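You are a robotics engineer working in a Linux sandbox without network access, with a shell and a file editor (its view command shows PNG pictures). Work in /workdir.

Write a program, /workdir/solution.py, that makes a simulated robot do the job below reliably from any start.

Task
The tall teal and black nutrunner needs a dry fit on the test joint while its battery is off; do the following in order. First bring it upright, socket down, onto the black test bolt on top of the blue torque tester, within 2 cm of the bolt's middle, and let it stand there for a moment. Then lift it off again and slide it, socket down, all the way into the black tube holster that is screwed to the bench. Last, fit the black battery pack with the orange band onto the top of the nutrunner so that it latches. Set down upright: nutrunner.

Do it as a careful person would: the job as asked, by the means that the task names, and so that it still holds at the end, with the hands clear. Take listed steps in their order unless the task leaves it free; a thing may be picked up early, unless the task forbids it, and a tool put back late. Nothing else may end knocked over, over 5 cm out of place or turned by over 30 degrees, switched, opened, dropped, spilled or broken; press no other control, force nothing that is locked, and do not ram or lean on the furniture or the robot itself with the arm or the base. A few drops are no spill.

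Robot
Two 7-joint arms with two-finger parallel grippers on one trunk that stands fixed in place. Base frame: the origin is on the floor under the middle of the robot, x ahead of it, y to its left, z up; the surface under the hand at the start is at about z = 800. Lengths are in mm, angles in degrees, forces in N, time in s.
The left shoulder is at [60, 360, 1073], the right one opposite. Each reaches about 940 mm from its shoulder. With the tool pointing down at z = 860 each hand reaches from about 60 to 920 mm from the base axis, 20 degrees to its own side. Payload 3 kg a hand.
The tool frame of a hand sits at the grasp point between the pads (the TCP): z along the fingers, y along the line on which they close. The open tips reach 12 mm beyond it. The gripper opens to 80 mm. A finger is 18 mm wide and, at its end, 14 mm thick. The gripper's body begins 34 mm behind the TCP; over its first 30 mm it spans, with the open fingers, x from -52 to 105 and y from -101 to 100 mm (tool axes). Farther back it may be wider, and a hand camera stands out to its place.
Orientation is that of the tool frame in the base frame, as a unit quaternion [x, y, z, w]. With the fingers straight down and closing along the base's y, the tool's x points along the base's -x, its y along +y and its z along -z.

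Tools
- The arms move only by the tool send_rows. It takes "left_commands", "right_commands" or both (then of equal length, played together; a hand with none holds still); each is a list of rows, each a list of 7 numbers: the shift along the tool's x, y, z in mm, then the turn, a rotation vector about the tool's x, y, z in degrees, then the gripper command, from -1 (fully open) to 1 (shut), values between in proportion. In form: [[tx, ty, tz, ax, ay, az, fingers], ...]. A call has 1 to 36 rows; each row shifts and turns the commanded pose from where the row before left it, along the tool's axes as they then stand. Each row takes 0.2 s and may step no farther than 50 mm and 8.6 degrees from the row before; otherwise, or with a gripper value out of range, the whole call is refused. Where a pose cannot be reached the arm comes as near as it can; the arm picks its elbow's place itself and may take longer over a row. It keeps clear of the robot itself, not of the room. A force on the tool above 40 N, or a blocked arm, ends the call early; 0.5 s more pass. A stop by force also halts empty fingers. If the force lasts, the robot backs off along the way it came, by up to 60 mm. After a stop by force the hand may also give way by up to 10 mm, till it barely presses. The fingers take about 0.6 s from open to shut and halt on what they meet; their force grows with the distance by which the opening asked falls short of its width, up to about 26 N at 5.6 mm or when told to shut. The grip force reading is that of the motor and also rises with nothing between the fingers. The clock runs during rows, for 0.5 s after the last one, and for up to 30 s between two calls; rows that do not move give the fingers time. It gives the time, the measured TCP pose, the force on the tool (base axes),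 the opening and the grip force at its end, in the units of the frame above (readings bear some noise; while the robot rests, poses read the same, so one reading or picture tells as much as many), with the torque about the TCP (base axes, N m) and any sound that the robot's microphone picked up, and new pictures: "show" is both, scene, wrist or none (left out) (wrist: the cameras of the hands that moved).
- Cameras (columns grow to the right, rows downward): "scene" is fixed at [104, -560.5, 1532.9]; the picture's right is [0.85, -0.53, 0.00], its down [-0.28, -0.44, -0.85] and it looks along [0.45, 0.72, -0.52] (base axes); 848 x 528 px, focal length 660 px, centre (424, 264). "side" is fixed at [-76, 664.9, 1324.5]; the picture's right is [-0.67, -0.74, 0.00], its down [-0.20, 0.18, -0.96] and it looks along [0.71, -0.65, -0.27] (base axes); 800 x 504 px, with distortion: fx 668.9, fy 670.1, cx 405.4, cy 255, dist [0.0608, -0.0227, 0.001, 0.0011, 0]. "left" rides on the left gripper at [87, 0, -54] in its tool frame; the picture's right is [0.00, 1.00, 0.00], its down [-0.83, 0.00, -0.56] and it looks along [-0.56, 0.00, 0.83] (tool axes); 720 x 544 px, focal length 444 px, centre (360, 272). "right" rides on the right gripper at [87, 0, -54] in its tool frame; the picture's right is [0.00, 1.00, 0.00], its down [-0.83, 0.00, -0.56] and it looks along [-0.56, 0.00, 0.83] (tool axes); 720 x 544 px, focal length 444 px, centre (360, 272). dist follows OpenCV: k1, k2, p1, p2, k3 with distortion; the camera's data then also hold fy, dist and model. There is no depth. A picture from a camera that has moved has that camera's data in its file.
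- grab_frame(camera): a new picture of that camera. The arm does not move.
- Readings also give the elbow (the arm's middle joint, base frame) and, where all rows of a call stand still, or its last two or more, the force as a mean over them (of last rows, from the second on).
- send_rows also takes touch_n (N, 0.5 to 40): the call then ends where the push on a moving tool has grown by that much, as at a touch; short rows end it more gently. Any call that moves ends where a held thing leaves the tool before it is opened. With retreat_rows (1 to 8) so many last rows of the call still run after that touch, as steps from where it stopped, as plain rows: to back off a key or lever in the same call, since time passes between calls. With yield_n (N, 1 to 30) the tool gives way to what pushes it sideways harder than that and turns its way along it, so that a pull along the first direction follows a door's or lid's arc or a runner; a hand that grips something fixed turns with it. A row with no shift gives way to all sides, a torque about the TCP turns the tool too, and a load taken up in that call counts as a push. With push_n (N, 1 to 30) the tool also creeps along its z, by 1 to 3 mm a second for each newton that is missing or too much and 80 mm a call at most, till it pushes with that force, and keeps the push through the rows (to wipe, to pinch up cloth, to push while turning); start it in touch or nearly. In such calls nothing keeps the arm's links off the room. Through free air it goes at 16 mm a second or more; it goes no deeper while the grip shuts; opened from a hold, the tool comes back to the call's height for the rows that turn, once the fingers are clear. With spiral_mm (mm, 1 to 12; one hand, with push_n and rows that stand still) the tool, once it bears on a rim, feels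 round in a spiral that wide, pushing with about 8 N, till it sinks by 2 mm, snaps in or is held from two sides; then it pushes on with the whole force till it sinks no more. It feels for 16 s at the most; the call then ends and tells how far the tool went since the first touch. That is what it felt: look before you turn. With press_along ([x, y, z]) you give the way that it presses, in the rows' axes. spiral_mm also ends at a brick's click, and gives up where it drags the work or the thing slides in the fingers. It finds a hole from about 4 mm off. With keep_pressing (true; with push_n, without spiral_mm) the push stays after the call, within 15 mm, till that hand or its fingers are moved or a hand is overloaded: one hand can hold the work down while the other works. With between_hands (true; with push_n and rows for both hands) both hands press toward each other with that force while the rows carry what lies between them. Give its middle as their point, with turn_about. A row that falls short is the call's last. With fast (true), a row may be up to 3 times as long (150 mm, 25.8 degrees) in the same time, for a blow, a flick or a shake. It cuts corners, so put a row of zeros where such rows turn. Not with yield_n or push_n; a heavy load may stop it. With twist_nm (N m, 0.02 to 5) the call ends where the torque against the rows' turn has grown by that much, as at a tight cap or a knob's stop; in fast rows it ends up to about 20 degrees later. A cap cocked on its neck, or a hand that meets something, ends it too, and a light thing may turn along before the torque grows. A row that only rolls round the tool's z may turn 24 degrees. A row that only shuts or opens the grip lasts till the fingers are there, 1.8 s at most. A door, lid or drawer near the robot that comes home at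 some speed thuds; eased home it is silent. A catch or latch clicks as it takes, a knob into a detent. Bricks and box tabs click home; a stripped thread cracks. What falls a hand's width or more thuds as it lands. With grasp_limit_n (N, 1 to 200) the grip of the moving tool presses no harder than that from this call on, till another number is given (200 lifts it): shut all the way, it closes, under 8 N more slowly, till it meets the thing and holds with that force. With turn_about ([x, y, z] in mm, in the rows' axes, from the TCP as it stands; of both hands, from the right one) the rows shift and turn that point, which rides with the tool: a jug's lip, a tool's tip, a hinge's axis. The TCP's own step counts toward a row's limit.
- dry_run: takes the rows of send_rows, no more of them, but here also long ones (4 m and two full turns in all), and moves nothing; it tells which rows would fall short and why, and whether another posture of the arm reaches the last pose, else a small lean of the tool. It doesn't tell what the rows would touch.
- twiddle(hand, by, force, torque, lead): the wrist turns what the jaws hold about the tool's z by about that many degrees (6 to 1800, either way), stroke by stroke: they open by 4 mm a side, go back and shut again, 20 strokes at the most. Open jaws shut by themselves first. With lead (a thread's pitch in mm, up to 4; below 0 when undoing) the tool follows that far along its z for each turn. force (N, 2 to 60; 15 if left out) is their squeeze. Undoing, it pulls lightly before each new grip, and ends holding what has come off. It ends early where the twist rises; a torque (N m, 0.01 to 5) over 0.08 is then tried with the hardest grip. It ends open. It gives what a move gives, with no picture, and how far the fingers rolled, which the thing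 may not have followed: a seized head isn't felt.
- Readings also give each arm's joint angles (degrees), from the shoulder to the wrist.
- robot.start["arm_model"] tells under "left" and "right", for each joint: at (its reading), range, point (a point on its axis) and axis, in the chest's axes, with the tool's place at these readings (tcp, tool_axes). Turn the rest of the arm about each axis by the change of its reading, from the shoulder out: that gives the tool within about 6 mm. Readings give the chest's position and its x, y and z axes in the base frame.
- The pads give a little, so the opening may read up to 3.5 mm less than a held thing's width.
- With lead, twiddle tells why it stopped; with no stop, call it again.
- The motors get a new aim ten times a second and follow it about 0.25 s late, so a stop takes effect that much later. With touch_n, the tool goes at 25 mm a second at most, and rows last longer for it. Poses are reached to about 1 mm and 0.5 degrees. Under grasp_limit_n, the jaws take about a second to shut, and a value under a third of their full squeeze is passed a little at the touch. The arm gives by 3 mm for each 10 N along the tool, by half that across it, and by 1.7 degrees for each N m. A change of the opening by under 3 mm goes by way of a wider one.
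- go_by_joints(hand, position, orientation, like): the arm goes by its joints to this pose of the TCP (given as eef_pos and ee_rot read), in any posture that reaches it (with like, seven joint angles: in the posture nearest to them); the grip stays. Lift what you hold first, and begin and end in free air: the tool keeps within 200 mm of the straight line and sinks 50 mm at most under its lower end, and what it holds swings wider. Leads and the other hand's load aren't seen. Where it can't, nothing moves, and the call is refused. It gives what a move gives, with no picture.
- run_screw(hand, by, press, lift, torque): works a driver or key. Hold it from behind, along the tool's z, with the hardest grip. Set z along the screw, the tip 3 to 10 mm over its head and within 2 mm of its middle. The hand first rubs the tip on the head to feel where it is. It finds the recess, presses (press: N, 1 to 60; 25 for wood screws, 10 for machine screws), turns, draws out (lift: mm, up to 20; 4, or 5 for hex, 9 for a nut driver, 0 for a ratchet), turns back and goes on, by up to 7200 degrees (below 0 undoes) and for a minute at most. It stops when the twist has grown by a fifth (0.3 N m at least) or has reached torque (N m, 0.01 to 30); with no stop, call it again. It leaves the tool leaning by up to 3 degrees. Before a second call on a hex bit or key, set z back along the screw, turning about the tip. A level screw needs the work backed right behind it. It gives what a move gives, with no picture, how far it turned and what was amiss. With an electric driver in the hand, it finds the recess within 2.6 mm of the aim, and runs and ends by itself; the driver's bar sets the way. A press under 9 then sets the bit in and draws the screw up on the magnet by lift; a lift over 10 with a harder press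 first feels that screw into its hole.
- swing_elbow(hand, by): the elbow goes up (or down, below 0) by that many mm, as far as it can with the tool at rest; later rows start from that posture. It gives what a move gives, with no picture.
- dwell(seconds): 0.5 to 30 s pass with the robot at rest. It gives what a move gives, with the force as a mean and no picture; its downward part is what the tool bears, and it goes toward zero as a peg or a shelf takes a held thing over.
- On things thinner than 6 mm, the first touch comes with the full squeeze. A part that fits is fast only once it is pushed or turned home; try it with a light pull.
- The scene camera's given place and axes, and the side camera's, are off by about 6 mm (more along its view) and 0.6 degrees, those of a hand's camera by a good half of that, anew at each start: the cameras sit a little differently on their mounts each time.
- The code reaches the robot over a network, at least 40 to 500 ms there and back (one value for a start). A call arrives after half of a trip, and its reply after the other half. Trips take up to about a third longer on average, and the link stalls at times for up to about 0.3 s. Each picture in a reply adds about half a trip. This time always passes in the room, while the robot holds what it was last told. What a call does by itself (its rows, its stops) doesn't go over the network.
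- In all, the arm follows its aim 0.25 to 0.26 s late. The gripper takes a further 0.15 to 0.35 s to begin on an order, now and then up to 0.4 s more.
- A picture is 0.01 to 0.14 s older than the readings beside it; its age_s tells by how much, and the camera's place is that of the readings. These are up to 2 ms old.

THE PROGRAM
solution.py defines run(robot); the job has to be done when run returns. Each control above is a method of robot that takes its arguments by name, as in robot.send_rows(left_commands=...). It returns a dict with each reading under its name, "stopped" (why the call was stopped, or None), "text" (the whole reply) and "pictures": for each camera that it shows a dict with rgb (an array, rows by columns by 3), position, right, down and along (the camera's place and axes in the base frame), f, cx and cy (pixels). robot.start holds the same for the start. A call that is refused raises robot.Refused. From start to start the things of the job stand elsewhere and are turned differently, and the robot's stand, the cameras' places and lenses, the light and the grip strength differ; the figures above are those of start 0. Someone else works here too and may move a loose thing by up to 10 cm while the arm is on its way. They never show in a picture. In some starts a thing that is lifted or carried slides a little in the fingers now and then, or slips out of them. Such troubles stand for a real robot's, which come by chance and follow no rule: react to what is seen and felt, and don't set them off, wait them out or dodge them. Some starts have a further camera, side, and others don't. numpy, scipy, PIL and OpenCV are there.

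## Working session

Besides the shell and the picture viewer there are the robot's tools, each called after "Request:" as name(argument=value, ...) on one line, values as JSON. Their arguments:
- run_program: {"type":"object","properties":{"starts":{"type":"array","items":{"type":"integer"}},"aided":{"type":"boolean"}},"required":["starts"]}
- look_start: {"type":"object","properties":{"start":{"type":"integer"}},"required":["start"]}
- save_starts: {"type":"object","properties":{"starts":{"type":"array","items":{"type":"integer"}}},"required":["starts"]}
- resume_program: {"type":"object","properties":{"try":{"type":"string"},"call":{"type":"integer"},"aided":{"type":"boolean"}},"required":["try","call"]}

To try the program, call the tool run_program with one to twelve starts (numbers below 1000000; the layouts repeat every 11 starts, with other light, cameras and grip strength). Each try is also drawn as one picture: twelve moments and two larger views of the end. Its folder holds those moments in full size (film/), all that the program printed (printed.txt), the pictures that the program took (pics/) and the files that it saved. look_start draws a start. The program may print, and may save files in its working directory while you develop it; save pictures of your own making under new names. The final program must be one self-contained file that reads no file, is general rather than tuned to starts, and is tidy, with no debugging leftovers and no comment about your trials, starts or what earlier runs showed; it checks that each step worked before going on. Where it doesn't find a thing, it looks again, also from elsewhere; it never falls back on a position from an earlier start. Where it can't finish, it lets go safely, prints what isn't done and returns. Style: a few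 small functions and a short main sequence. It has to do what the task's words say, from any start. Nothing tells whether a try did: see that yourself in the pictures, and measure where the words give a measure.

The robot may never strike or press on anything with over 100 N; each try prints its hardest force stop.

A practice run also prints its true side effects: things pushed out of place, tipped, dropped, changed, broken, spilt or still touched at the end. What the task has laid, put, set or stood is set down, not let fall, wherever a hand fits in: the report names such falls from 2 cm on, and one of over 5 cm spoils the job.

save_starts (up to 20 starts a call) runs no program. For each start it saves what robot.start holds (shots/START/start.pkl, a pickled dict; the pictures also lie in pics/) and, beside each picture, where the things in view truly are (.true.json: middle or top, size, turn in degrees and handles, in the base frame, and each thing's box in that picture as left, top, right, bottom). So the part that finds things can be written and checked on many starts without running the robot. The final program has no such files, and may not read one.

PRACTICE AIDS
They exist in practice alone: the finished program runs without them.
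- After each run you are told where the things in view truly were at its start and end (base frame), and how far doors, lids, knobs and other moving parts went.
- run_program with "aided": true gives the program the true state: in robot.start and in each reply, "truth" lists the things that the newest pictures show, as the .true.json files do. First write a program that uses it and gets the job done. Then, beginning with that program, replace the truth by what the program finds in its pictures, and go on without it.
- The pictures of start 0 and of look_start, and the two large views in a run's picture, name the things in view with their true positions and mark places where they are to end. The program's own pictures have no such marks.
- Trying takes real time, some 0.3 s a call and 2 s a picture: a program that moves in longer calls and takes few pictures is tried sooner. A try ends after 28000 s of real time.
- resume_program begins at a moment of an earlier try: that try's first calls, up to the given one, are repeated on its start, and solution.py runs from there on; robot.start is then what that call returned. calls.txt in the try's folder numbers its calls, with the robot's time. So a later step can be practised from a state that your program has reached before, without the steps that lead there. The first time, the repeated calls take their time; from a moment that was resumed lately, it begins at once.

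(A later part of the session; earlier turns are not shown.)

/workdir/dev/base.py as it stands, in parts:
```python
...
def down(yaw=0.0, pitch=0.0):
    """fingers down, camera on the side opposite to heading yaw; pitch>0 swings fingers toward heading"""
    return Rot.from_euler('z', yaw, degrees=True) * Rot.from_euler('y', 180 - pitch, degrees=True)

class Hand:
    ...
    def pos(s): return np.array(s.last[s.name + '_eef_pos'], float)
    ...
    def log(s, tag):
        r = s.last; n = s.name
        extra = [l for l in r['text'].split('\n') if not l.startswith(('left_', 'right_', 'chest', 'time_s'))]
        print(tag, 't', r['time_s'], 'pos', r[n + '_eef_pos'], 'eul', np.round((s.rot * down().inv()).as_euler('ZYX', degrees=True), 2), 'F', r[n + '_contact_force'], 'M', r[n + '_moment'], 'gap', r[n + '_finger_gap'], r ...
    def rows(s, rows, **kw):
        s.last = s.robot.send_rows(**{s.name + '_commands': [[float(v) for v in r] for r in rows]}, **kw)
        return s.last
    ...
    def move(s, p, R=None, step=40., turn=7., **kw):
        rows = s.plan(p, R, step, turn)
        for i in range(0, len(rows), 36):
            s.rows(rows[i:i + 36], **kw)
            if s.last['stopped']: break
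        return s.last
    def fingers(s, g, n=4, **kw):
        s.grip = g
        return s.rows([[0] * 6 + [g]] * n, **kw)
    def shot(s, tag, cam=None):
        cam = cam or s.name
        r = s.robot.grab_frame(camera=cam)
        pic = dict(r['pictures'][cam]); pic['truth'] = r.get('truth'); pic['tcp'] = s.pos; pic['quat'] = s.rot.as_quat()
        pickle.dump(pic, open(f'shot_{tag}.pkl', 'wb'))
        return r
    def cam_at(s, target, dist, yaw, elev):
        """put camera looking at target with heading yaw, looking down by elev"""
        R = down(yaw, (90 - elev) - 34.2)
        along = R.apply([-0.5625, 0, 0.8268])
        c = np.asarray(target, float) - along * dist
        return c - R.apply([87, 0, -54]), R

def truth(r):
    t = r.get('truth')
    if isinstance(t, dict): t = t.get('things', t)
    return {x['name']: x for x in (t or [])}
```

View /workdir/pics/a.png

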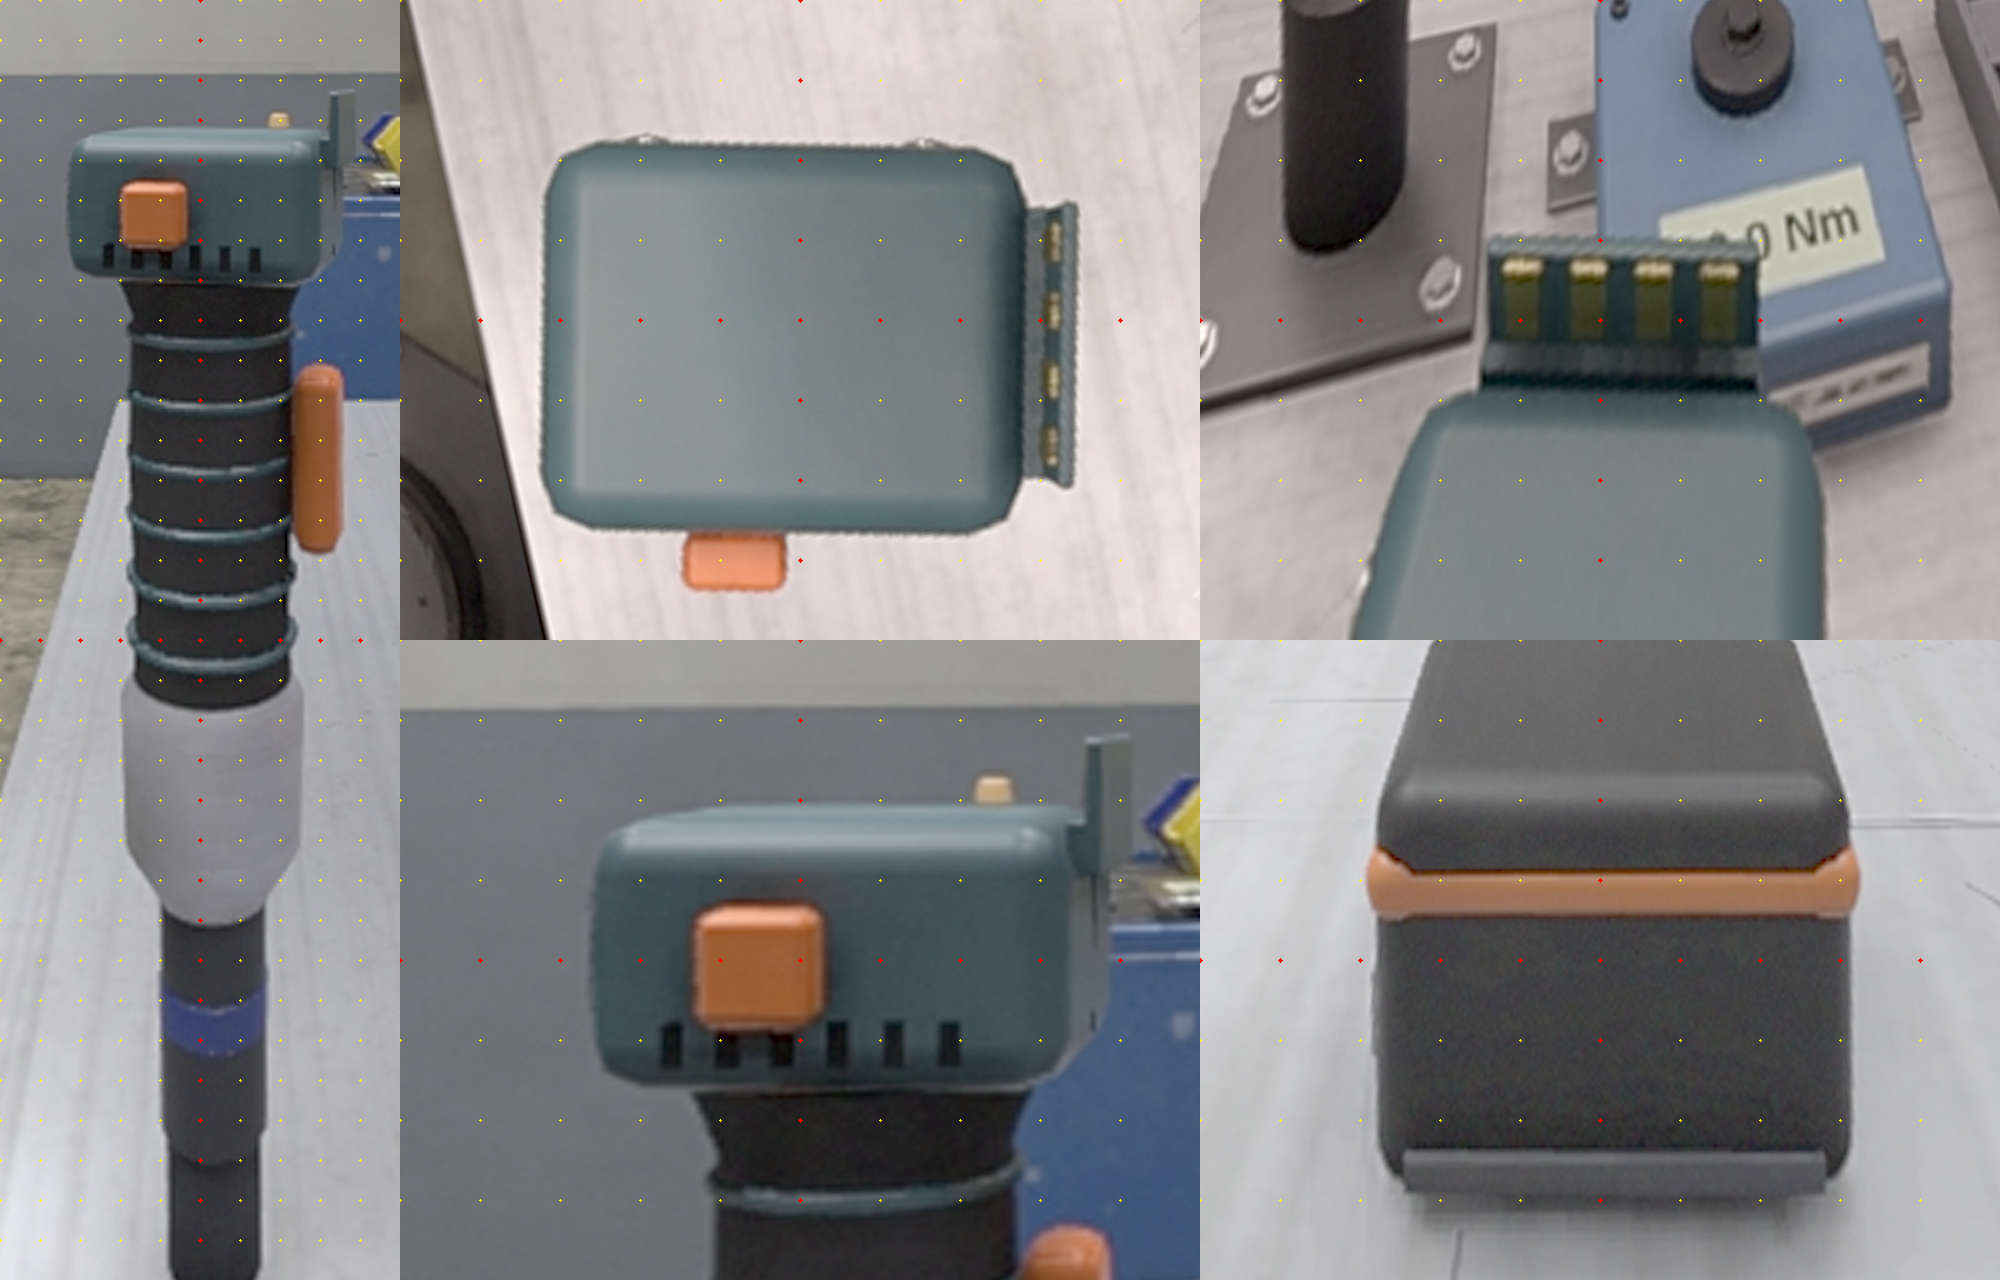

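```bash
cd /workdir && sed -i "s/if not l.startswith(('left_', 'right_', 'chest', 'time_s'))/if not l.startswith(('left_', 'right_', 'chest', 'time_s', 'left joints', 'right joints'))/" dev/base.py && cat >> dev/base.py <<'EOF'

def tr(r, *names):
    T = truth(r)
    for n in names or ('cordless nutrunner',):
        t = T.get(n)
        print('   TRUTH', n, t and (t.get('centre'), t.get('yaw'), t.get('tilt'), t.get('foot_top_z'), t.get('now')))
    return T
EOF
cat > dev/e2.py <<'EOF'
def run(robot):
    T = truth(robot.start)
    L, R = Hand(robot, 'left'), Hand(robot, 'right')
    n = np.array(T['cordless nutrunner']['centre']); yaw = T['cordless nutrunner']['yaw']
    p, Q = R.cam_at([700, 75, 930], 330, 70, 15)
    R.move([500,-300,1200],Q); R.move(p, Q); R.log('r')
    G = down(yaw)
    L.move([n[0], n[1], 1130], G); L.log('above')
    L.last = robot.dwell(seconds=1); L.log('dwell')
    L.fingers(-1, 2); L.log('zero rows')
    L.move([n[0], n[1], 1130], G); L.log('above2'); L.shot('above')
    L.move([n[0], n[1], 1068], G, touch_n=3); L.log('down'); tr(L.shot('down'))
    L.fingers(1, 5); L.log('shut'); tr(L.shot('shut'))
    L.move(L.pos + [0, 0, 20], step=10); L.log('lift'); tr(L.shot('lift'))
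    L.move(L.pos + [0, 0, 80], step=20); L.log('lift')
    L.move([700, 75, 1160], down(0), step=25, turn=5); L.log('over');
    L.move([700, 75, 1150], down(0), step=25, turn=5); L.log('over'); tr(L.shot('over')); R.shot('rover')
    L.move([700, 75, 1110], down(0), step=2, touch_n=5); L.log('touch'); tr(R.shot('rtouch'))
    L.last = robot.dwell(seconds=1); L.log('dwell')
    print(L.last['text']); print(L.last.keys())
EOF
cat dev/base.py dev/e2.py > solution.py && python3 -m py_compile solution.py
```

```text
(no output)
```

Request:
run_program(starts=[0], aided=true)

```text
start 0: the program ran to its end; ended at 36 s after 21 calls; force stops 0; side effects: nutrunner is still touched; picture: runs/004_start0/film.png
truly, at the start (base frame, mm): cordless nutrunner middle [418.0, 140.0, 940.0], turned -103.0 degrees; torque tester middle [680.0, 75.0, 826.0], turned -90.0 degrees; tool holster top [720.0, 220.0, 812.0], turned -90.0 degrees; direction switch middle [405.0, 113.0, 1062.0], slid to 0.0 (shut 0.0, open 12.0); nutrunner trigger middle [444.0, 134.0, 1000.0], slid to -0.0 (shut 0.0, open 6.0); pallet switch middle [675.0, 405.0, 882.0], turned to 0.0 degrees (shut 0.0, open 90.0)
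truly, at the end (base frame, mm): cordless nutrunner middle [701.0, 74.0, 1001.0], turned 0.0 degrees; torque tester middle [680.0, 75.0, 826.0], turned -90.0 degrees; tool holster top [720.0, 220.0, 812.0], turned -90.0 degrees; nutrunner trigger middle [701.0, 100.0, 1061.0], slid to -0.0 (shut 0.0, open 6.0); flange bolt middle [645.0, -135.0, 826.0], turned -44.0 degrees; flange bolt middle [645.0, -90.0, 826.0], turned -67.0 degrees; flange bolt middle [680.0, -135.0, 826.0], turned 25.0 degrees; flange bolt middle [680.0, -90.0, 826.0], turned 2.0 degrees; flange bolt middle [645.0, -45.0, 826.0], turned -90.0 degrees; flange bolt middle [715.0, -90.0, 826.0], turned 71.0 degrees; flange bolt middle [680.0, -45.0, 826.0], turned -21.0 degrees; bolt tray middle [680.0, -90.0, 818.0], turned -90.0 degrees; alignment pin middle [645.0, -215.0, 827.0], turned -90.0 degrees; flange bolt middle [715.0, -45.0, 826.0], turned 48.0 degrees; alignment pin middle [645.0, -250.0, 827.0], turned -70.0 degrees; battery pack middle [480.0, -150.0, 826.0], turned -90.0 degrees
truly, parts that move: direction switch slides from 0 (shut) to 12 (open) mm: 0 at the start, 0 to 0 on the way, -0 at the end; nutrunner trigger slides from 0 (shut) to 6 (open) mm: -0 at the start, -0 to -0 on the way, -0 at the end; pallet switch turns from 0 (shut) to 90 (open) degrees: 0 at the start, 0 to 0 on the way, 0 at the end; left nest clamp turns from 0 (shut) to 100 (open) degrees: 0 at the start, 0 to 0 on the way, 0 at the end
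0.2, 1.2, -8.9] M [-0.03, 0.01, -0.01] gap 65.6 26.4 stop None []
   TRUTH cordless nutrunner ([416.0, 140.0, 960.0], -103.0, 0, [820.0, 1100.0], None)
lift t 22.9 pos [417.4, 139.2, 1169.5] eul [-102.91    0.34    0.12] F [-0.3, 0.2, -8.7] M [0.01, -0.02, -0.02] gap 65.6 26.0 stop None []
over t 28.0 pos [700.1, 74.9, 1158.1] eul [-0.23  0.23  0.11] F [0.3, 0.1, -8.4] M [0.01, -0.03, 0.01] gap 65.6 26.1 stop None []
over t 29.0 pos [700.7, 75.2, 1150.3] eul [-0.23 -0.23 -0.23] F [-0.3, -0.5, -8.0] M [0.01, 0.03, -0.01] gap 65.6 26.0 stop None []
   TRUTH cordless nutrunner ([702.0, 74.0, 1021.0], -1.0, 1, [881.0, 1161.0], None)
touch t 33.5 pos [700.0, 75.1, 1129.9] eul [ 0.34 -0.11 -0.11] F [0.2, 0.6, -8.1] M [-0.08, 0.0, 0.0] gap 65.6 26.2 stop stopped in row 14 (left hand): the force on the tool changed by as much as was asked; the commanded pose now lies on the row's line, as far along as the tool got ["stopped in row 14 (left hand): the force on the tool changed by as much as was asked; the commanded pose now lies on the row's line, as far along as the tool got"]
   TRUTH cordless nutrunner ([701.0, 74.0, 1001.0], 0.0, 0, [861.0, 1141.0], None)
dwell t 35.7 pos [700.1, 75.1, 1130.1] eul [ 0.34 -0.11 -0.11] F [0.1, 0.4, -9.7] M [0.0, 0.0, 0.0] gap 65.6 25.5 stop None []
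time_s: 35.7
left_eef_pos: [700.1, 75.1, 1130.1]
left_ee_rot: [-0.003, 1.0, -0.001, 0.001]
left_contact_force: [0.1, 0.4, -9.7]
left_mean force: [-0.02, 0.23, -8.53]
left_moment: [0.0, 0.0, 0.0]
left_finger_gap: 65.6
left_grasp_force: 25.5
left_joint angles: [21.9, 27.7, 3.0, 71.2, -1.3, 81.0, 25.0]
left_elbow: [261.0, 273.8, 1314.5]
right_eef_pos: [624.4, -129.2, 1030.3]
right_ee_rot: [-0.538, 0.768, 0.2, 0.286]
right_contact_force: [0.2, -0.1, 0.3]
right_mean force: [0.0, 0.17, 0.05]
right_moment: [0.0, -0.01, -0.01]
right_finger_gap: 79.8
right_grasp_force: 0.1
right_joint angles: [52.7, 7.3, -36.1, 124.0, 62.6, 40.6, -98.6]
right_elbow: [163.6, -305.7, 1379.9]
chest position: [0.2, 0.2, 1072.8]
chest axes: [[1.0, 0.0, -0.0002], [0.0, 1.0, 0.0], [0.0002, 0.0, 1.0]]
dict_keys(['stopped', 'text', 'time_s', 'left_eef_pos', 'left_ee_rot', 'left_contact_force', 'left_mean force', 'left_moment', 'left_finger_gap', 'left_grasp_force', 'left_joint angles', 'left_elbow', 'right_eef_pos', 'right_ee_rot', 'right_contact_force', 'right_mean force', 'right_moment', 'right_finger_gap', 'right_grasp_force', 'right_joint angles', 'right_elbow', 'chest position', 'chest axes', 'truth', 'pictures'])
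```

```bash
cd /workdir && cut -c1-250 runs/004_start0/printed.txt | head -12; cat > dev/mont.py <<'EOF'
import sys,cv2,numpy as np,pickle
d=sys.argv[1]; tags=sys.argv[2:]
ims=[]
for t in tags:
    im=pickle.load(open(f'{d}/shot_{t}.pkl','rb'))['rgb'][:,:,::-1]
    ims.append(cv2.resize(im,(720,544)))
if len(ims)%2: ims.append(ims[0]*0)
cv2.imwrite('/workdir/pics/a.png',np.vstack([np.hstack(ims[i:i+2]) for i in range(0,len(ims),2)]))
EOF
python3 dev/mont.py runs/004_start0 above down over rtouch
```

```text
r t 5.4 pos [624.1, -129.3, 1030.0] eul [ 69.98 -40.65   0.12] F [-0.2, 0.5, 0.0] M [0.0, -0.01, 0.0] gap 79.8 0.1 stop None []
above t 9.2 pos [418.0, 140.4, 1128.7] eul [-103.4     0.23   -0.11] F [-0.4, -0.5, -0.4] M [0.03, -0.03, -0.02] gap 80.0 0.0 stop None []
dwell t 11.0 pos [418.0, 140.5, 1128.7] eul [-103.24    0.23   -0.11] F [0.0, 0.0, -0.1] M [0.0, 0.01, 0.0] gap 80.0 0.0 stop None []
zero rows t 12.2 pos [418.0, 140.5, 1128.7] eul [-103.24    0.23   -0.11] F [1.2, 0.0, -0.3] M [-0.01, 0.0, 0.04] gap 80.0 0.1 stop None []
above2 t 13.2 pos [417.9, 140.4, 1130.3] eul [-102.75   -0.39    0.13] F [0.4, 1.5, 0.3] M [-0.06, 0.01, -0.01] gap 80.0 0.0 stop None []
down t 16.8 pos [416.4, 140.2, 1068.5] eul [-102.91    0.27    0.21] F [0.3, 0.3, 0.2] M [-0.01, -0.01, -0.02] gap 80.0 0.0 stop None []
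   TRUTH cordless nutrunner ([418.0, 140.0, 940.0], -103.0, 0, [800.0, 1080.0], None)
shut t 19.4 pos [416.4, 140.0, 1068.9] eul [-102.91    0.36    0.29] F [0.6, 0.3, -0.5] M [0.02, -0.16, -0.04] gap 65.6 26.2 stop None []
   TRUTH cordless nutrunner ([416.0, 140.0, 940.0], -103.0, 1, [800.0, 1081.0], None)
lift t 21.0 pos [417.2, 140.1, 1088.4] eul [-1.0291e+02  3.2000e-01 -4.0000e-02] F [0.2, 1.2, -8.9] M [-0.03, 0.01, -0.01] gap 65.6 26.4 stop None []
   TRUTH cordless nutrunner ([416.0, 140.0, 960.0], -103.0, 0, [820.0, 1100.0], None)
lift t 22.9 pos [417.4, 139.2, 1169.5] eul [-102.91    0.34    0.12] F [-0.3, 0.2, -8.7] M [0.01, -0.02, -0.02] gap 65.6 26.0 stop None []
```

View /workdir/pics/a.png

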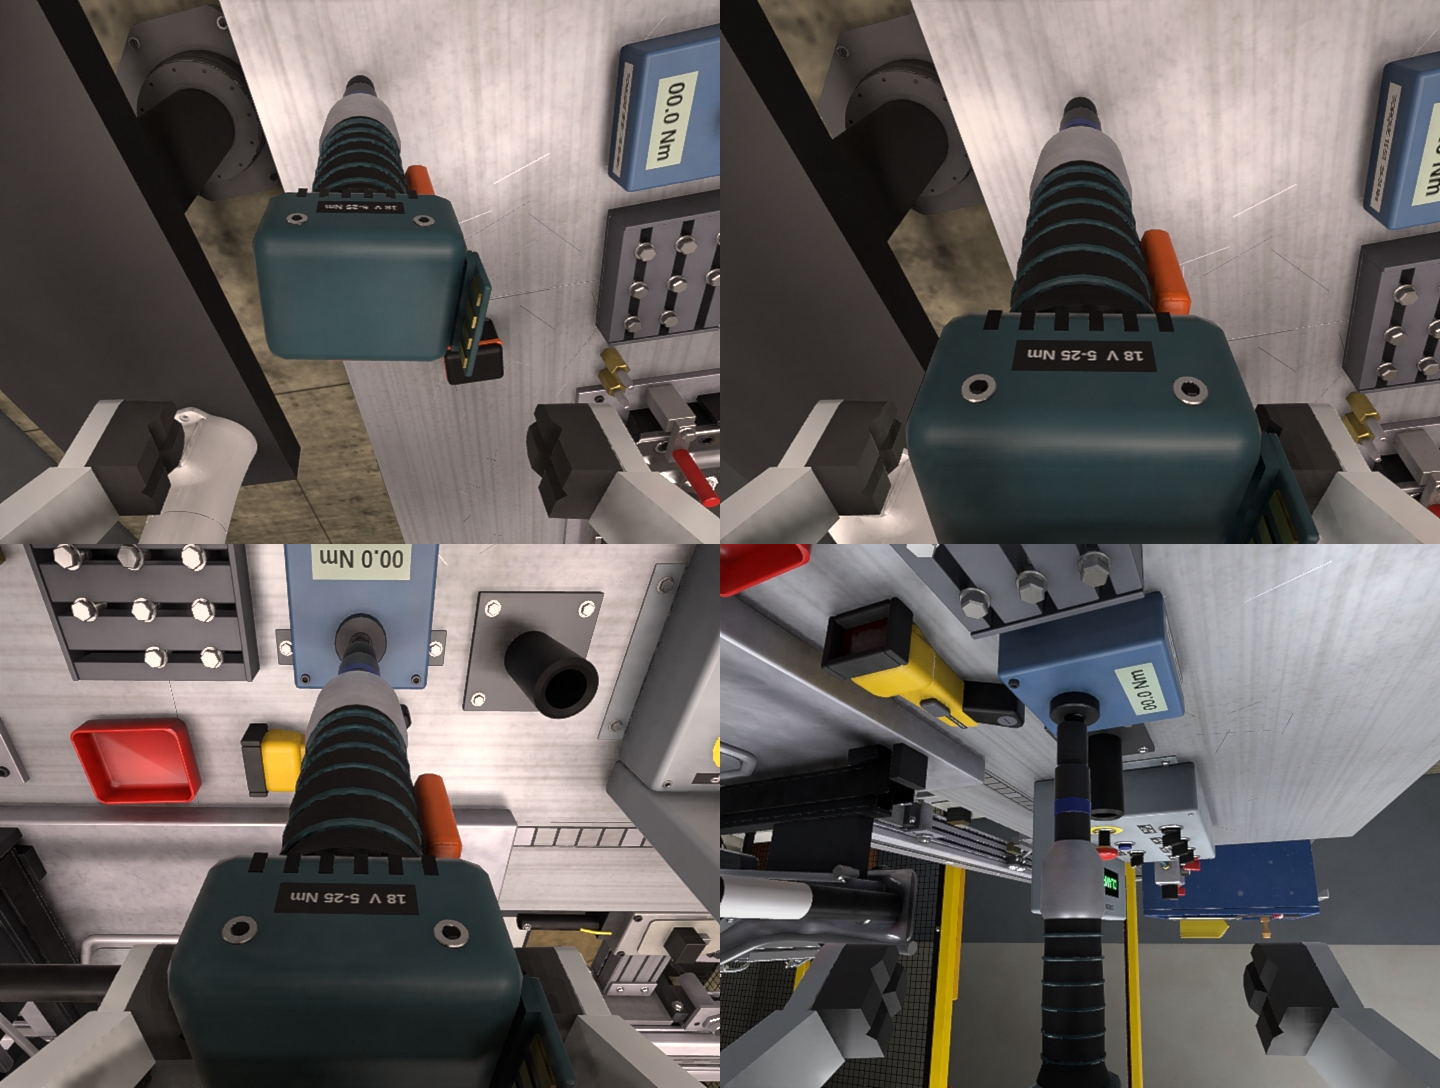

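```bash
cd /workdir && tail -4 runs/004_start0/calls.txt | cut -c1-200; cat > dev/e3.py <<'EOF'
def run(robot):
    L, R = Hand(robot, 'left'), Hand(robot, 'right')
    L.grip = 1
    def still(n=4): 
        L.rows([[0]*6+[L.grip]]*n); return L.last.get('left_mean force')
    for i in range(5):
        L.rows([[0,0,1,0,0,0,1]]+[[0]*6+[1]]*5); L.log('press'); f = L.last.get('left_mean force'); print(f)
        if f[2] > -1.5: break
    tr(R.shot('r1'))
    L.rows([[0]*6+[g] for g in (-.6,-.65,-.7,-.75,-.8,-.9,-1,-1)]); L.grip=-1; L.log('open'); tr(R.shot('r2'))
    L.last = robot.dwell(seconds=3); L.log('dwell'); tr(R.shot('r3')); L.shot('stand')
    L.fingers(1, 5); L.log('shut')
    L.move(L.pos + [0, 0, 50], step=10); L.log('lift'); 
    L.move([720,220,1180], down(-90), step=25, turn=5); L.log('over'); T = tr(L.shot('overh'))
    c = np.array(T['cordless nutrunner']['centre'])
    xy = L.pos[:2] + [720,220] - c[:2]
    L.move([*xy,1180]); L.log('over')
    L.move([*xy,1060], step=4, touch_n=6); L.log('in'); tr(L.shot('in'))
    for i in range(5):
        L.rows([[0,0,1,0,0,0,1]]+[[0]*6+[1]]*5); L.log('press'); f = L.last.get('left_mean force'); print(f)
        if f[2] > -1.5: break
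    tr(R.shot('r4'))
EOF
cat dev/base.py dev/e3.py > solution.py && python3 -m py_compile solution.py
```

```text
18 29.7 s grab_frame
19 33.5 s send_rows
20 33.8 s grab_frame
21 35.7 s dwell
```

Request:
resume_program(try="004_start0", call=21, aided=true)

```text
start 0: the program ran to its end; ended at 72 s after 18 calls; force stops 0; side effects: none; picture: runs/005_start0/film.png
truly, at the start (base frame, mm): cordless nutrunner middle [418.0, 140.0, 940.0], turned -103.0 degrees; torque tester middle [680.0, 75.0, 826.0], turned -90.0 degrees; tool holster top [720.0, 220.0, 812.0], turned -90.0 degrees; direction switch middle [405.0, 113.0, 1062.0], slid to 0.0 (shut 0.0, open 12.0); nutrunner trigger middle [444.0, 134.0, 1000.0], slid to -0.0 (shut 0.0, open 6.0); pallet switch middle [675.0, 405.0, 882.0], turned to 0.0 degrees (shut 0.0, open 90.0)
truly, at the end (base frame, mm): cordless nutrunner middle [808.0, 58.0, 952.0], turned -1.0 degrees; torque tester middle [680.0, 75.0, 826.0], turned -90.0 degrees; tool holster top [720.0, 220.0, 812.0], turned -90.0 degrees; pallet switch middle [675.0, 405.0, 882.0], turned to 0.0 degrees (shut 0.0, open 90.0); flange bolt middle [645.0, -135.0, 826.0], turned -44.0 degrees; flange bolt middle [645.0, -90.0, 826.0], turned -67.0 degrees; flange bolt middle [680.0, -135.0, 826.0], turned 25.0 degrees; flange bolt middle [680.0, -90.0, 826.0], turned 2.0 degrees; emergency stop button middle [770.0, 390.0, 898.0], slid to 0.0 (shut 0.0, open 8.0); slide switch middle [675.0, 495.0, 882.0], turned to 0.0 degrees (shut 0.0, open 90.0); flange bolt middle [645.0, -45.0, 826.0], turned -90.0 degrees; flange bolt middle [715.0, -90.0, 826.0], turned 71.0 degrees; flange bolt middle [680.0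, -45.0, 826.0], turned -21.0 degrees; bolt tray middle [680.0, -90.0, 818.0], turned -90.0 degrees; alignment pin middle [645.0, -215.0, 827.0], turned -90.0 degrees; flange bolt middle [715.0, -45.0, 826.0], turned 48.0 degrees
truly, parts that move: direction switch slides from 0 (shut) to 12 (open) mm: 0 at the start, 0 to 0 on the way, -0 at the end; nutrunner trigger slides from 0 (shut) to 6 (open) mm: -0 at the start, -0 to -0 on the way, -0 at the end; pallet switch turns from 0 (shut) to 90 (open) degrees: 0 at the start, 0 to 0 on the way, 0 at the end; left nest clamp turns from 0 (shut) to 100 (open) degrees: 0 at the start, 0 to 0 on the way, 0 at the end; emergency stop button slides from 0 (shut) to 8 (open) mm: 0 at the start, 0 to 0 on the way, 0 at the end; slide switch turns from 0 (shut) to 90 (open) degrees: 0 at the start, 0 to 0 on the way, 0 at the end
press t 37.6 pos [701.2, 74.4, 1129.8] eul [ 0.34 -0.11 -0.11] F [0.5, -0.1, -6.8] M [0.04, 0.02, -0.02] gap 65.7 26.3 stop None []
[-0.03, 0.2, -7.1]
press t 39.6 pos [700.5, 74.0, 1129.8] eul [ 0.34 -0.34 -0.  ] F [-0.5, 0.1, -3.1] M [0.11, -0.05, 0.02] gap 65.7 25.9 stop None []
[0.47, 0.4, -3.68]
press t 41.6 pos [700.5, 74.1, 1129.8] eul [ 0.34 -0.23 -0.  ] F [-0.1, 0.7, 0.0] M [0.04, 0.02, 0.0] gap 65.7 25.7 stop None []
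[0.25, 0.59, -0.67]
   TRUTH cordless nutrunner ([702.0, 73.0, 1001.0], 0.0, 1, [860.0, 1141.0], None)
open t 45.9 pos [700.6, 74.2, 1129.7] eul [ 0.34 -0.23 -0.12] F [0.0, 0.0, 0.6] M [-0.04, 0.01, 0.04] gap 79.7 0.1 stop None []
   TRUTH cordless nutrunner ([808.0, 58.0, 952.0], -1.0, 50, [841.0, 1063.0], None)
dwell t 50.0 pos [700.6, 74.2, 1129.8] eul [ 0.34 -0.23 -0.12] F [-0.1, -0.2, 0.2] M [-0.02, -0.02, 0.01] gap 79.7 0.1 stop None []
   TRUTH cordless nutrunner ([808.0, 58.0, 952.0], -1.0, 50, [841.0, 1063.0], None)
shut t 53.6 pos [700.6, 74.2, 1129.8] eul [ 0.34 -0.23 -0.12] F [0.8, 0.2, -0.6] M [0.01, 0.0, 0.0] gap 0.0 20.1 stop None []
lift t 55.4 pos [700.0, 76.0, 1177.5] eul [ 0.34 -0.23 -0.12] F [0.5, 0.4, 0.1] M [0.01, 0.01, -0.02] gap 0.0 20.2 stop None []
over t 59.9 pos [720.0, 218.6, 1179.7] eul [-90.16  -0.16  -0.16] F [0.5, -0.9, 0.5] M [0.03, 0.01, 0.05] gap 0.0 20.3 stop None []
   TRUTH cordless nutrunner ([808.0, 58.0, 952.0], -1.0, 50, [841.0, 1063.0], None)
over t 62.1 pos [632.1, 379.9, 1179.2] eul [-9.016e+01 -2.400e-01 -8.000e-02] F [0.8, -0.5, 0.2] M [0.03, 0.03, -0.01] gap 0.0 20.1 stop None []
in t 68.9 pos [632.3, 380.4, 1059.6] eul [-9.0e+01 -8.0e-02 -2.4e-01] F [-0.8, 0.3, 0.2] M [0.0, 0.0, -0.03] gap 0.0 20.4 stop None []
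   TRUTH cordless nutrunner ([808.0, 58.0, 952.0], -1.0, 50, [841.0, 1063.0], None)
press t 71.3 pos [631.7, 379.6, 1057.8] eul [-90.    -0.16  -0.16] F [0.3, 0.1, 0.4] M [0.0, 0.0, -0.01] gap 0.0 20.4 stop None []
[-0.04, 0.02, 0.01]
   TRUTH cordless nutrunner ([808.0, 58.0, 952.0], -1.0, 50, [841.0, 1063.0], None)
```

```bash
cd /workdir && cat > dev/e4.py <<'EOF'
def run(robot):
    L, R = Hand(robot, 'left'), Hand(robot, 'right')
    L.grip = 1
    p, Q = R.cam_at([700, 75, 860], 190, 50, 20); print(p)
    R.move([p[0],p[1],1000],Q); R.move(p+[0,0,15], Q, touch_n=4); R.log('r'); R.shot('on')
    L.move(L.pos + [0, 0, 50], step=10); R.shot('off')
    L.move([600,150,1300], down(0), step=25, turn=5)
    R.move([450,-150,1050], down(90,-60))
    L.move([450,230,1330], down(-90,-45), step=25, turn=5); L.log('tilt'); tr(R.shot('below0'))
    p, Q = R.cam_at([450, 230-190, 1330-190], 190, 90, -30); print(p)
    R.move(p,Q); R.log('r'); tr(R.shot('below'))
EOF
cat dev/base.py dev/e4.py > solution.py && python3 -m py_compile solution.py
```

```text
(no output)
```

Request:
resume_program(try="004_start0", call=21, aided=true)

```text
start 0: the program ran to its end; ended at 61 s after 11 calls; force stops 0; side effects: nutrunner is still touched; picture: runs/006_start0/film.png
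truly, at the start (base frame, mm): cordless nutrunner middle [418.0, 140.0, 940.0], turned -103.0 degrees; torque tester middle [680.0, 75.0, 826.0], turned -90.0 degrees; tool holster top [720.0, 220.0, 812.0], turned -90.0 degrees; direction switch middle [405.0, 113.0, 1062.0], slid to 0.0 (shut 0.0, open 12.0); nutrunner trigger middle [444.0, 134.0, 1000.0], slid to -0.0 (shut 0.0, open 6.0); pallet switch middle [675.0, 405.0, 882.0], turned to 0.0 degrees (shut 0.0, open 90.0)
truly, at the end (base frame, mm): cordless nutrunner middle [449.0, 254.0, 1198.0], turned -90.0 degrees; torque tester middle [680.0, 75.0, 826.0], turned -90.0 degrees; tool holster top [720.0, 220.0, 812.0], turned -90.0 degrees; direction switch middle [443.0, 201.0, 1312.0], slid to 0.0 (shut 0.0, open 12.0); nutrunner trigger middle [476.0, 242.0, 1257.0], slid to -0.0 (shut 0.0, open 6.0); battery pack middle [480.0, -150.0, 826.0], turned -90.0 degrees; flange bolt middle [645.0, -45.0, 826.0], turned -90.0 degrees; flange bolt middle [645.0, -90.0, 826.0], turned -67.0 degrees; flange bolt middle [645.0, -135.0, 826.0], turned -44.0 degrees; flange bolt middle [680.0, -45.0, 826.0], turned -21.0 degrees; flange bolt middle [680.0, -90.0, 826.0], turned 2.0 degrees; flange bolt middle [680.0, -135.0, 826.0], turned 25.0 degrees; bolt tray middle [680.0, -90.0, 818.0], turned -90.0 degrees; test bolt middle [700.0, 75.0, 856.0], turned to 0.0 degrees (shut 0.0, open 790.0); alignment pin middle [645.0, -215.0, 827.0], turned -90.0 degrees; flange bolt middle [715.0, -45.0, 826.0], turned 48.0 degrees
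truly, parts that move: direction switch slides from 0 (shut) to 12 (open) mm: 0 at the start, 0 to 0 on the way, 0 at the end; nutrunner trigger slides from 0 (shut) to 6 (open) mm: -0 at the start, -0 to -0 on the way, -0 at the end; pallet switch turns from 0 (shut) to 90 (open) degrees: 0 at the start, 0 to 0 on the way, 0 at the end; test bolt turns from 0 (shut) to 790 (open) degrees: 0 at the start, 0 to 0 on the way, 0 at the end; scanner trigger slides from 0 (shut) to 4 (open) mm: -0 at the start, -0 to -0 on the way, -0 at the end; left nest clamp turns from 0 (shut) to 100 (open) degrees: 0 at the start, 0 to 0 on the way, 0 at the end
[650.87537472  16.45555134 931.98815744]
r t 41.6 pos [651.8, 17.8, 947.2] eul [ 50.07 -35.69  -0.36] F [0.0, 0.0, -0.1] M [-0.01, 0.02, -0.01] gap 79.8 0.0 stop None []
tilt t 54.9 pos [451.2, 231.5, 1327.8] eul [-89.87  44.28   0.31] F [0.1, -1.3, -8.8] M [-0.2, 0.11, 0.09] gap 65.2 25.9 stop None []
   TRUTH cordless nutrunner ([450.0, 253.0, 1198.0], -90.0, 11, [1055.0, 1340.0], None)
[ 450.          -64.27075325 1127.72864698]
r t 60.3 pos [449.9, -63.8, 1125.5] eul [ 90.17 -85.19   0.17] F [-0.3, 0.1, 0.2] M [0.02, -0.03, 0.01] gap 79.8 0.0 stop None []
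   TRUTH cordless nutrunner ([449.0, 254.0, 1198.0], -90.0, 11, [1056.0, 1340.0], None)
```

```bash
cd /workdir && python3 -c "
import cv2,numpy as np,pickle
def L(t): 
    im=pickle.load(open(f'runs/006_start0/shot_{t}.pkl','rb'))['rgb'][:,:,::-1]
    return (255*(im/255.)**.5).astype(np.uint8)
def Z(t): return cv2.resize(L(t)[272-120:272+84,360-135:360+135],(720,544),interpolation=cv2.INTER_CUBIC)[::-1,::-1]
cv2.imwrite('pics/a.png',np.vstack([np.hstack([Z('on'),Z('off')]),np.hstack([L('below0'),L('below')])]))
"
```

```text
(no output)
```

View /workdir/pics/a.png

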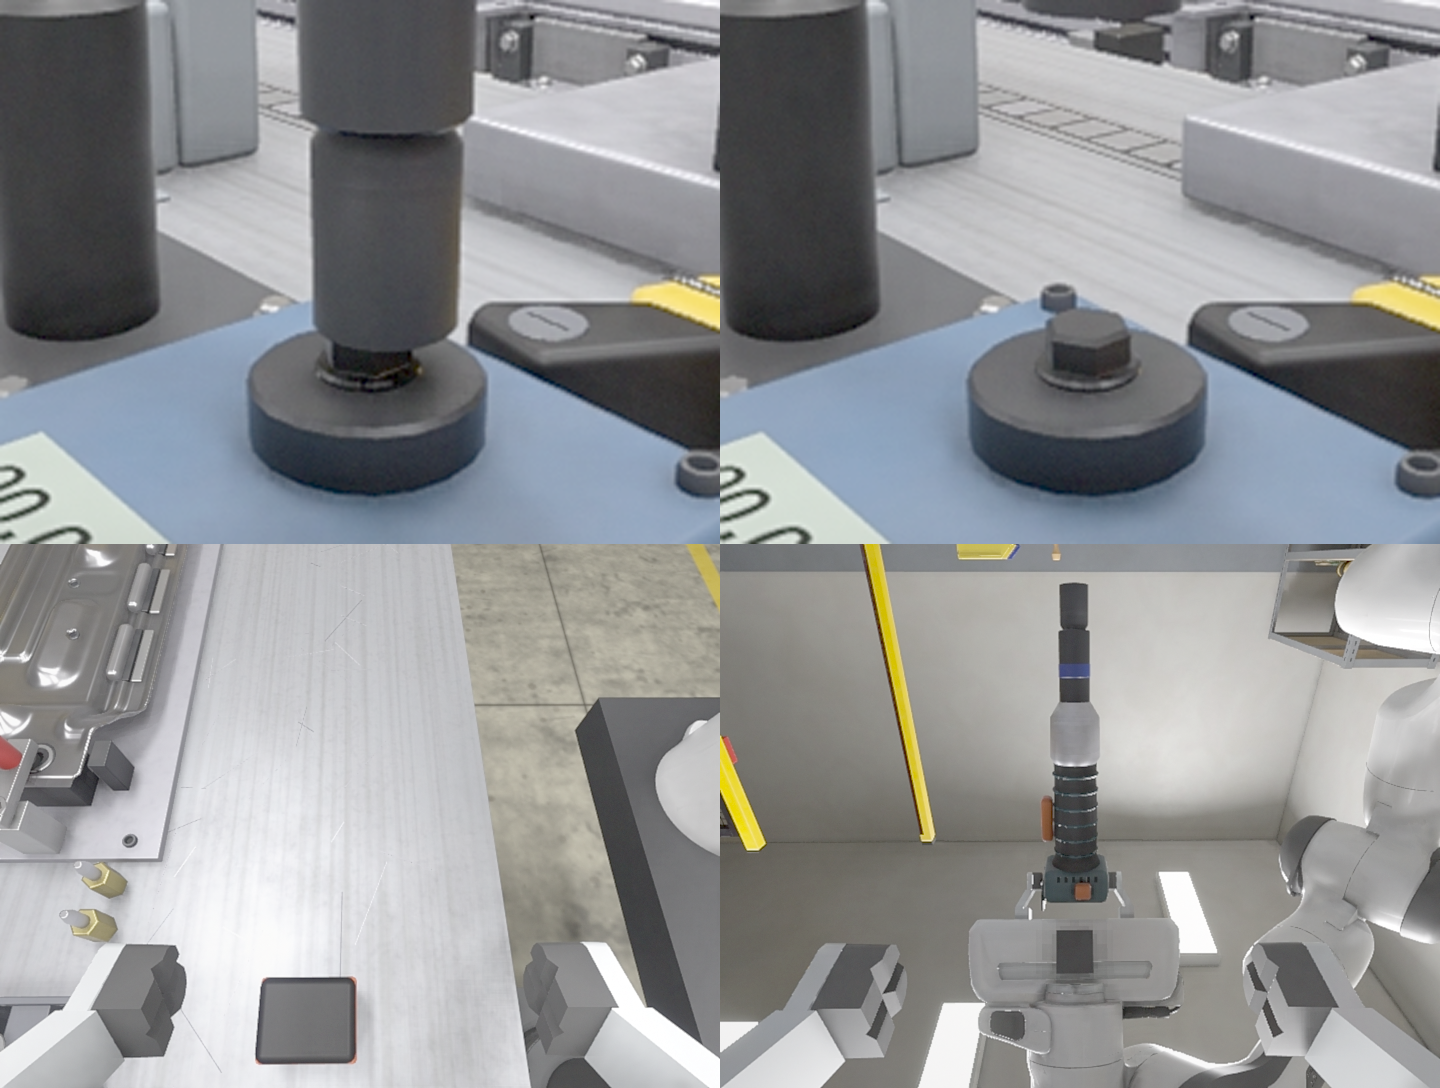

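```bash
cd /workdir && cat > dev/e5.py <<'EOF'
def run(robot):
    L, R = Hand(robot, 'left'), Hand(robot, 'right')
    L.grip = 1
    p, Q = R.cam_at([700, 75, 860], 190, 50, 20)
    R.move([p[0],p[1],1000],Q); R.move(p+[0,0,15], Q, touch_n=4)
    L.move(L.pos + [0, 0, 6], step=10)
    L.move(L.pos + [-1.5, 1.8, 0], step=10); tr(R.shot('a'))
    L.move(L.pos + [0, 0, -15], step=1, touch_n=5); L.log('touch'); tr(R.shot('b'))
    for k in range(3):
        L.rows([[0,0,0,0,0,3,1]]*10, push_n=10); L.log('turn'); tr(R.shot('c%d'%k),'cordless nutrunner','test bolt')
    L.rows([[0,0,0,0,0,0,1]]*10, push_n=10, spiral_mm=4); L.log('spiral'); tr(R.shot('d'))
    L.move(L.pos + [0, 0, 50], step=10)
    L.move([600,150,1300], down(0), step=25, turn=5)
    L.move([450,100,1480], down(-90,15), step=25, turn=5); L.log('tilt')
    R.move([450,-150,1050], down(90,-60))
    p, Q = R.cam_at([450, 120, 1210], 210, 90, -55); print(p)
    R.move(p,Q); R.log('r'); tr(R.shot('below'))
EOF
cat dev/base.py dev/e5.py > solution.py && python3 -m py_compile solution.py
```

```text
(no output)
```

Request:
resume_program(try="004_start0", call=21, aided=true)

```text
start 0: the program ran to its end; ended at 98 s after 21 calls; force stops 0; side effects: test bolt was changed; nutrunner is still touched; picture: runs/007_start0/film.png
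truly, at the start (base frame, mm): cordless nutrunner middle [418.0, 140.0, 940.0], turned -103.0 degrees; torque tester middle [680.0, 75.0, 826.0], turned -90.0 degrees; tool holster top [720.0, 220.0, 812.0], turned -90.0 degrees; direction switch middle [405.0, 113.0, 1062.0], slid to 0.0 (shut 0.0, open 12.0); nutrunner trigger middle [444.0, 134.0, 1000.0], slid to -0.0 (shut 0.0, open 6.0); pallet switch middle [675.0, 405.0, 882.0], turned to 0.0 degrees (shut 0.0, open 90.0)
truly, at the end (base frame, mm): cordless nutrunner middle [447.0, 104.0, 1342.0], turned -90.0 degrees; torque tester middle [680.0, 75.0, 826.0], turned -90.0 degrees; tool holster top [720.0, 220.0, 812.0], turned -90.0 degrees; direction switch middle [441.0, 69.0, 1463.0], slid to 0.0 (shut 0.0, open 12.0); nutrunner trigger middle [474.0, 101.0, 1402.0], slid to -0.0 (shut 0.0, open 6.0); battery pack middle [480.0, -150.0, 826.0], turned -90.0 degrees; flange bolt middle [645.0, -45.0, 826.0], turned -90.0 degrees; flange bolt middle [645.0, -90.0, 826.0], turned -67.0 degrees; test bolt middle [700.0, 75.0, 856.0], turned to 38.0 degrees (shut 0.0, open 790.0); flange bolt middle [680.0, -45.0, 826.0], turned -21.0 degrees; flange bolt middle [645.0, -135.0, 826.0], turned -44.0 degrees; flange bolt middle [680.0, -90.0, 826.0], turned 2.0 degrees; bolt tray middle [680.0, -90.0, 818.0], turned -90.0 degrees; flange bolt middle [715.0, -45.0, 826.0], turned 48.0 degrees; flange bolt middle [680.0, -135.0, 826.0], turned 25.0 degrees; flange bolt middle [715.0, -90.0, 826.0], turned 71.0 degrees
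truly, parts that move: direction switch slides from 0 (shut) to 12 (open) mm: 0 at the start, 0 to 0 on the way, 0 at the end; nutrunner trigger slides from 0 (shut) to 6 (open) mm: -0 at the start, -0 to -0 on the way, -0 at the end; pallet switch turns from 0 (shut) to 90 (open) degrees: 0 at the start, 0 to 0 on the way, 0 at the end; test bolt turns from 0 (shut) to 790 (open) degrees: 0 at the start, 0 to 38 on the way, 38 at the end; scanner trigger slides from 0 (shut) to 4 (open) mm: -0 at the start, -0 to -0 on the way, -0 at the end; left nest clamp turns from 0 (shut) to 100 (open) degrees: 0 at the start, 0 to 0 on the way, 0 at the end
   TRUTH cordless nutrunner ([700.0, 74.0, 1006.0], 0.0, 0, [866.0, 1147.0], None)
touch t 48.1 pos [698.9, 75.9, 1123.7] eul [ 0.34 -0.11 -0.11] F [-0.1, -0.2, -8.6] M [0.01, 0.0, -0.01] gap 65.7 25.8 stop stopped in row 15 (left hand): the force on the tool changed by as much as was asked; the commanded pose now lies on the row's line, as far along as the tool got ["stopped in row 15 (left hand): the force on the tool changed by as much as was asked; the commanded pose now lies on the row's line, as far along as the tool got"]
   TRUTH cordless nutrunner ([699.0, 75.0, 995.0], 0.0, 0, [855.0, 1135.0], None)
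turn t 51.2 pos [698.4, 75.7, 1123.7] eul [-29.8   -0.14  -0.08] F [0.1, -0.1, 2.5] M [0.04, -0.02, 0.0] gap 65.7 26.0 stop None []
   TRUTH cordless nutrunner ([698.0, 74.0, 995.0], -30.0, 0, [855.0, 1135.0], None)
   TRUTH test bolt ([700.0, 75.0, 856.0], None, None, None, 16.1)
turn t 54.4 pos [698.0, 75.9, 1123.8] eul [-59.85  -0.35   0.07] F [0.4, -0.9, 2.3] M [-0.09, 0.02, -0.01] gap 65.7 25.8 stop None []
   TRUTH cordless nutrunner ([698.0, 75.0, 995.0], -60.0, 1, [854.0, 1135.0], None)
   TRUTH test bolt ([700.0, 75.0, 856.0], None, None, None, 19.2)
turn t 57.6 pos [698.3, 76.6, 1123.7] eul [-89.84  -0.24   0.24] F [0.1, 0.2, 1.6] M [-0.02, -0.03, 0.01] gap 65.6 26.3 stop None []
   TRUTH cordless nutrunner ([698.0, 75.0, 995.0], -90.0, 1, [854.0, 1135.0], None)
   TRUTH test bolt ([700.0, 75.0, 856.0], None, None, None, 38.0)
spiral t 75.0 pos [697.6, 75.5, 1123.8] eul [-90.     0.16   0.16] F [0.8, 0.8, -0.1] M [0.19, -0.21, 0.02] gap 65.6 25.4 stop None ['the left tool went since the first touch: [-0.7, -0.9, 0.1]']
   TRUTH cordless nutrunner ([698.0, 75.0, 995.0], -90.0, 1, [854.0, 1135.0], None)
tilt t 86.3 pos [448.4, 98.3, 1479.3] eul [-89.71 -14.79   0.29] F [-0.8, 0.1, -7.7] M [0.14, 0.04, 0.04] gap 65.7 26.4 stop None []
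[ 450.           19.22137819 1138.42281512]
r t 97.8 pos [450.0, 19.5, 1137.9] eul [ -90.07  -69.09 -179.75] F [0.3, 0.8, -0.1] M [0.04, -0.02, 0.01] gap 79.8 0.2 stop None []
   TRUTH cordless nutrunner ([447.0, 104.0, 1342.0], -90.0, 2, [1201.0, 1483.0], None)
```

```bash
cd /workdir && python3 -c "
import cv2,numpy as np,pickle
def L(t): 
    im=pickle.load(open(f'runs/007_start0/shot_{t}.pkl','rb'))['rgb'][:,:,::-1]
    return (255*(im/255.)**.5).astype(np.uint8)
def Z(t): return cv2.resize(L(t)[272-120:272+84,360-135:360+135],(720,544),interpolation=cv2.INTER_CUBIC)[::-1,::-1]
cv2.imwrite('pics/a.png',np.vstack([np.hstack([Z('b'),Z('c2')]),np.hstack([Z('d'),L('below')])]))
"
```

```text
(no output)
```

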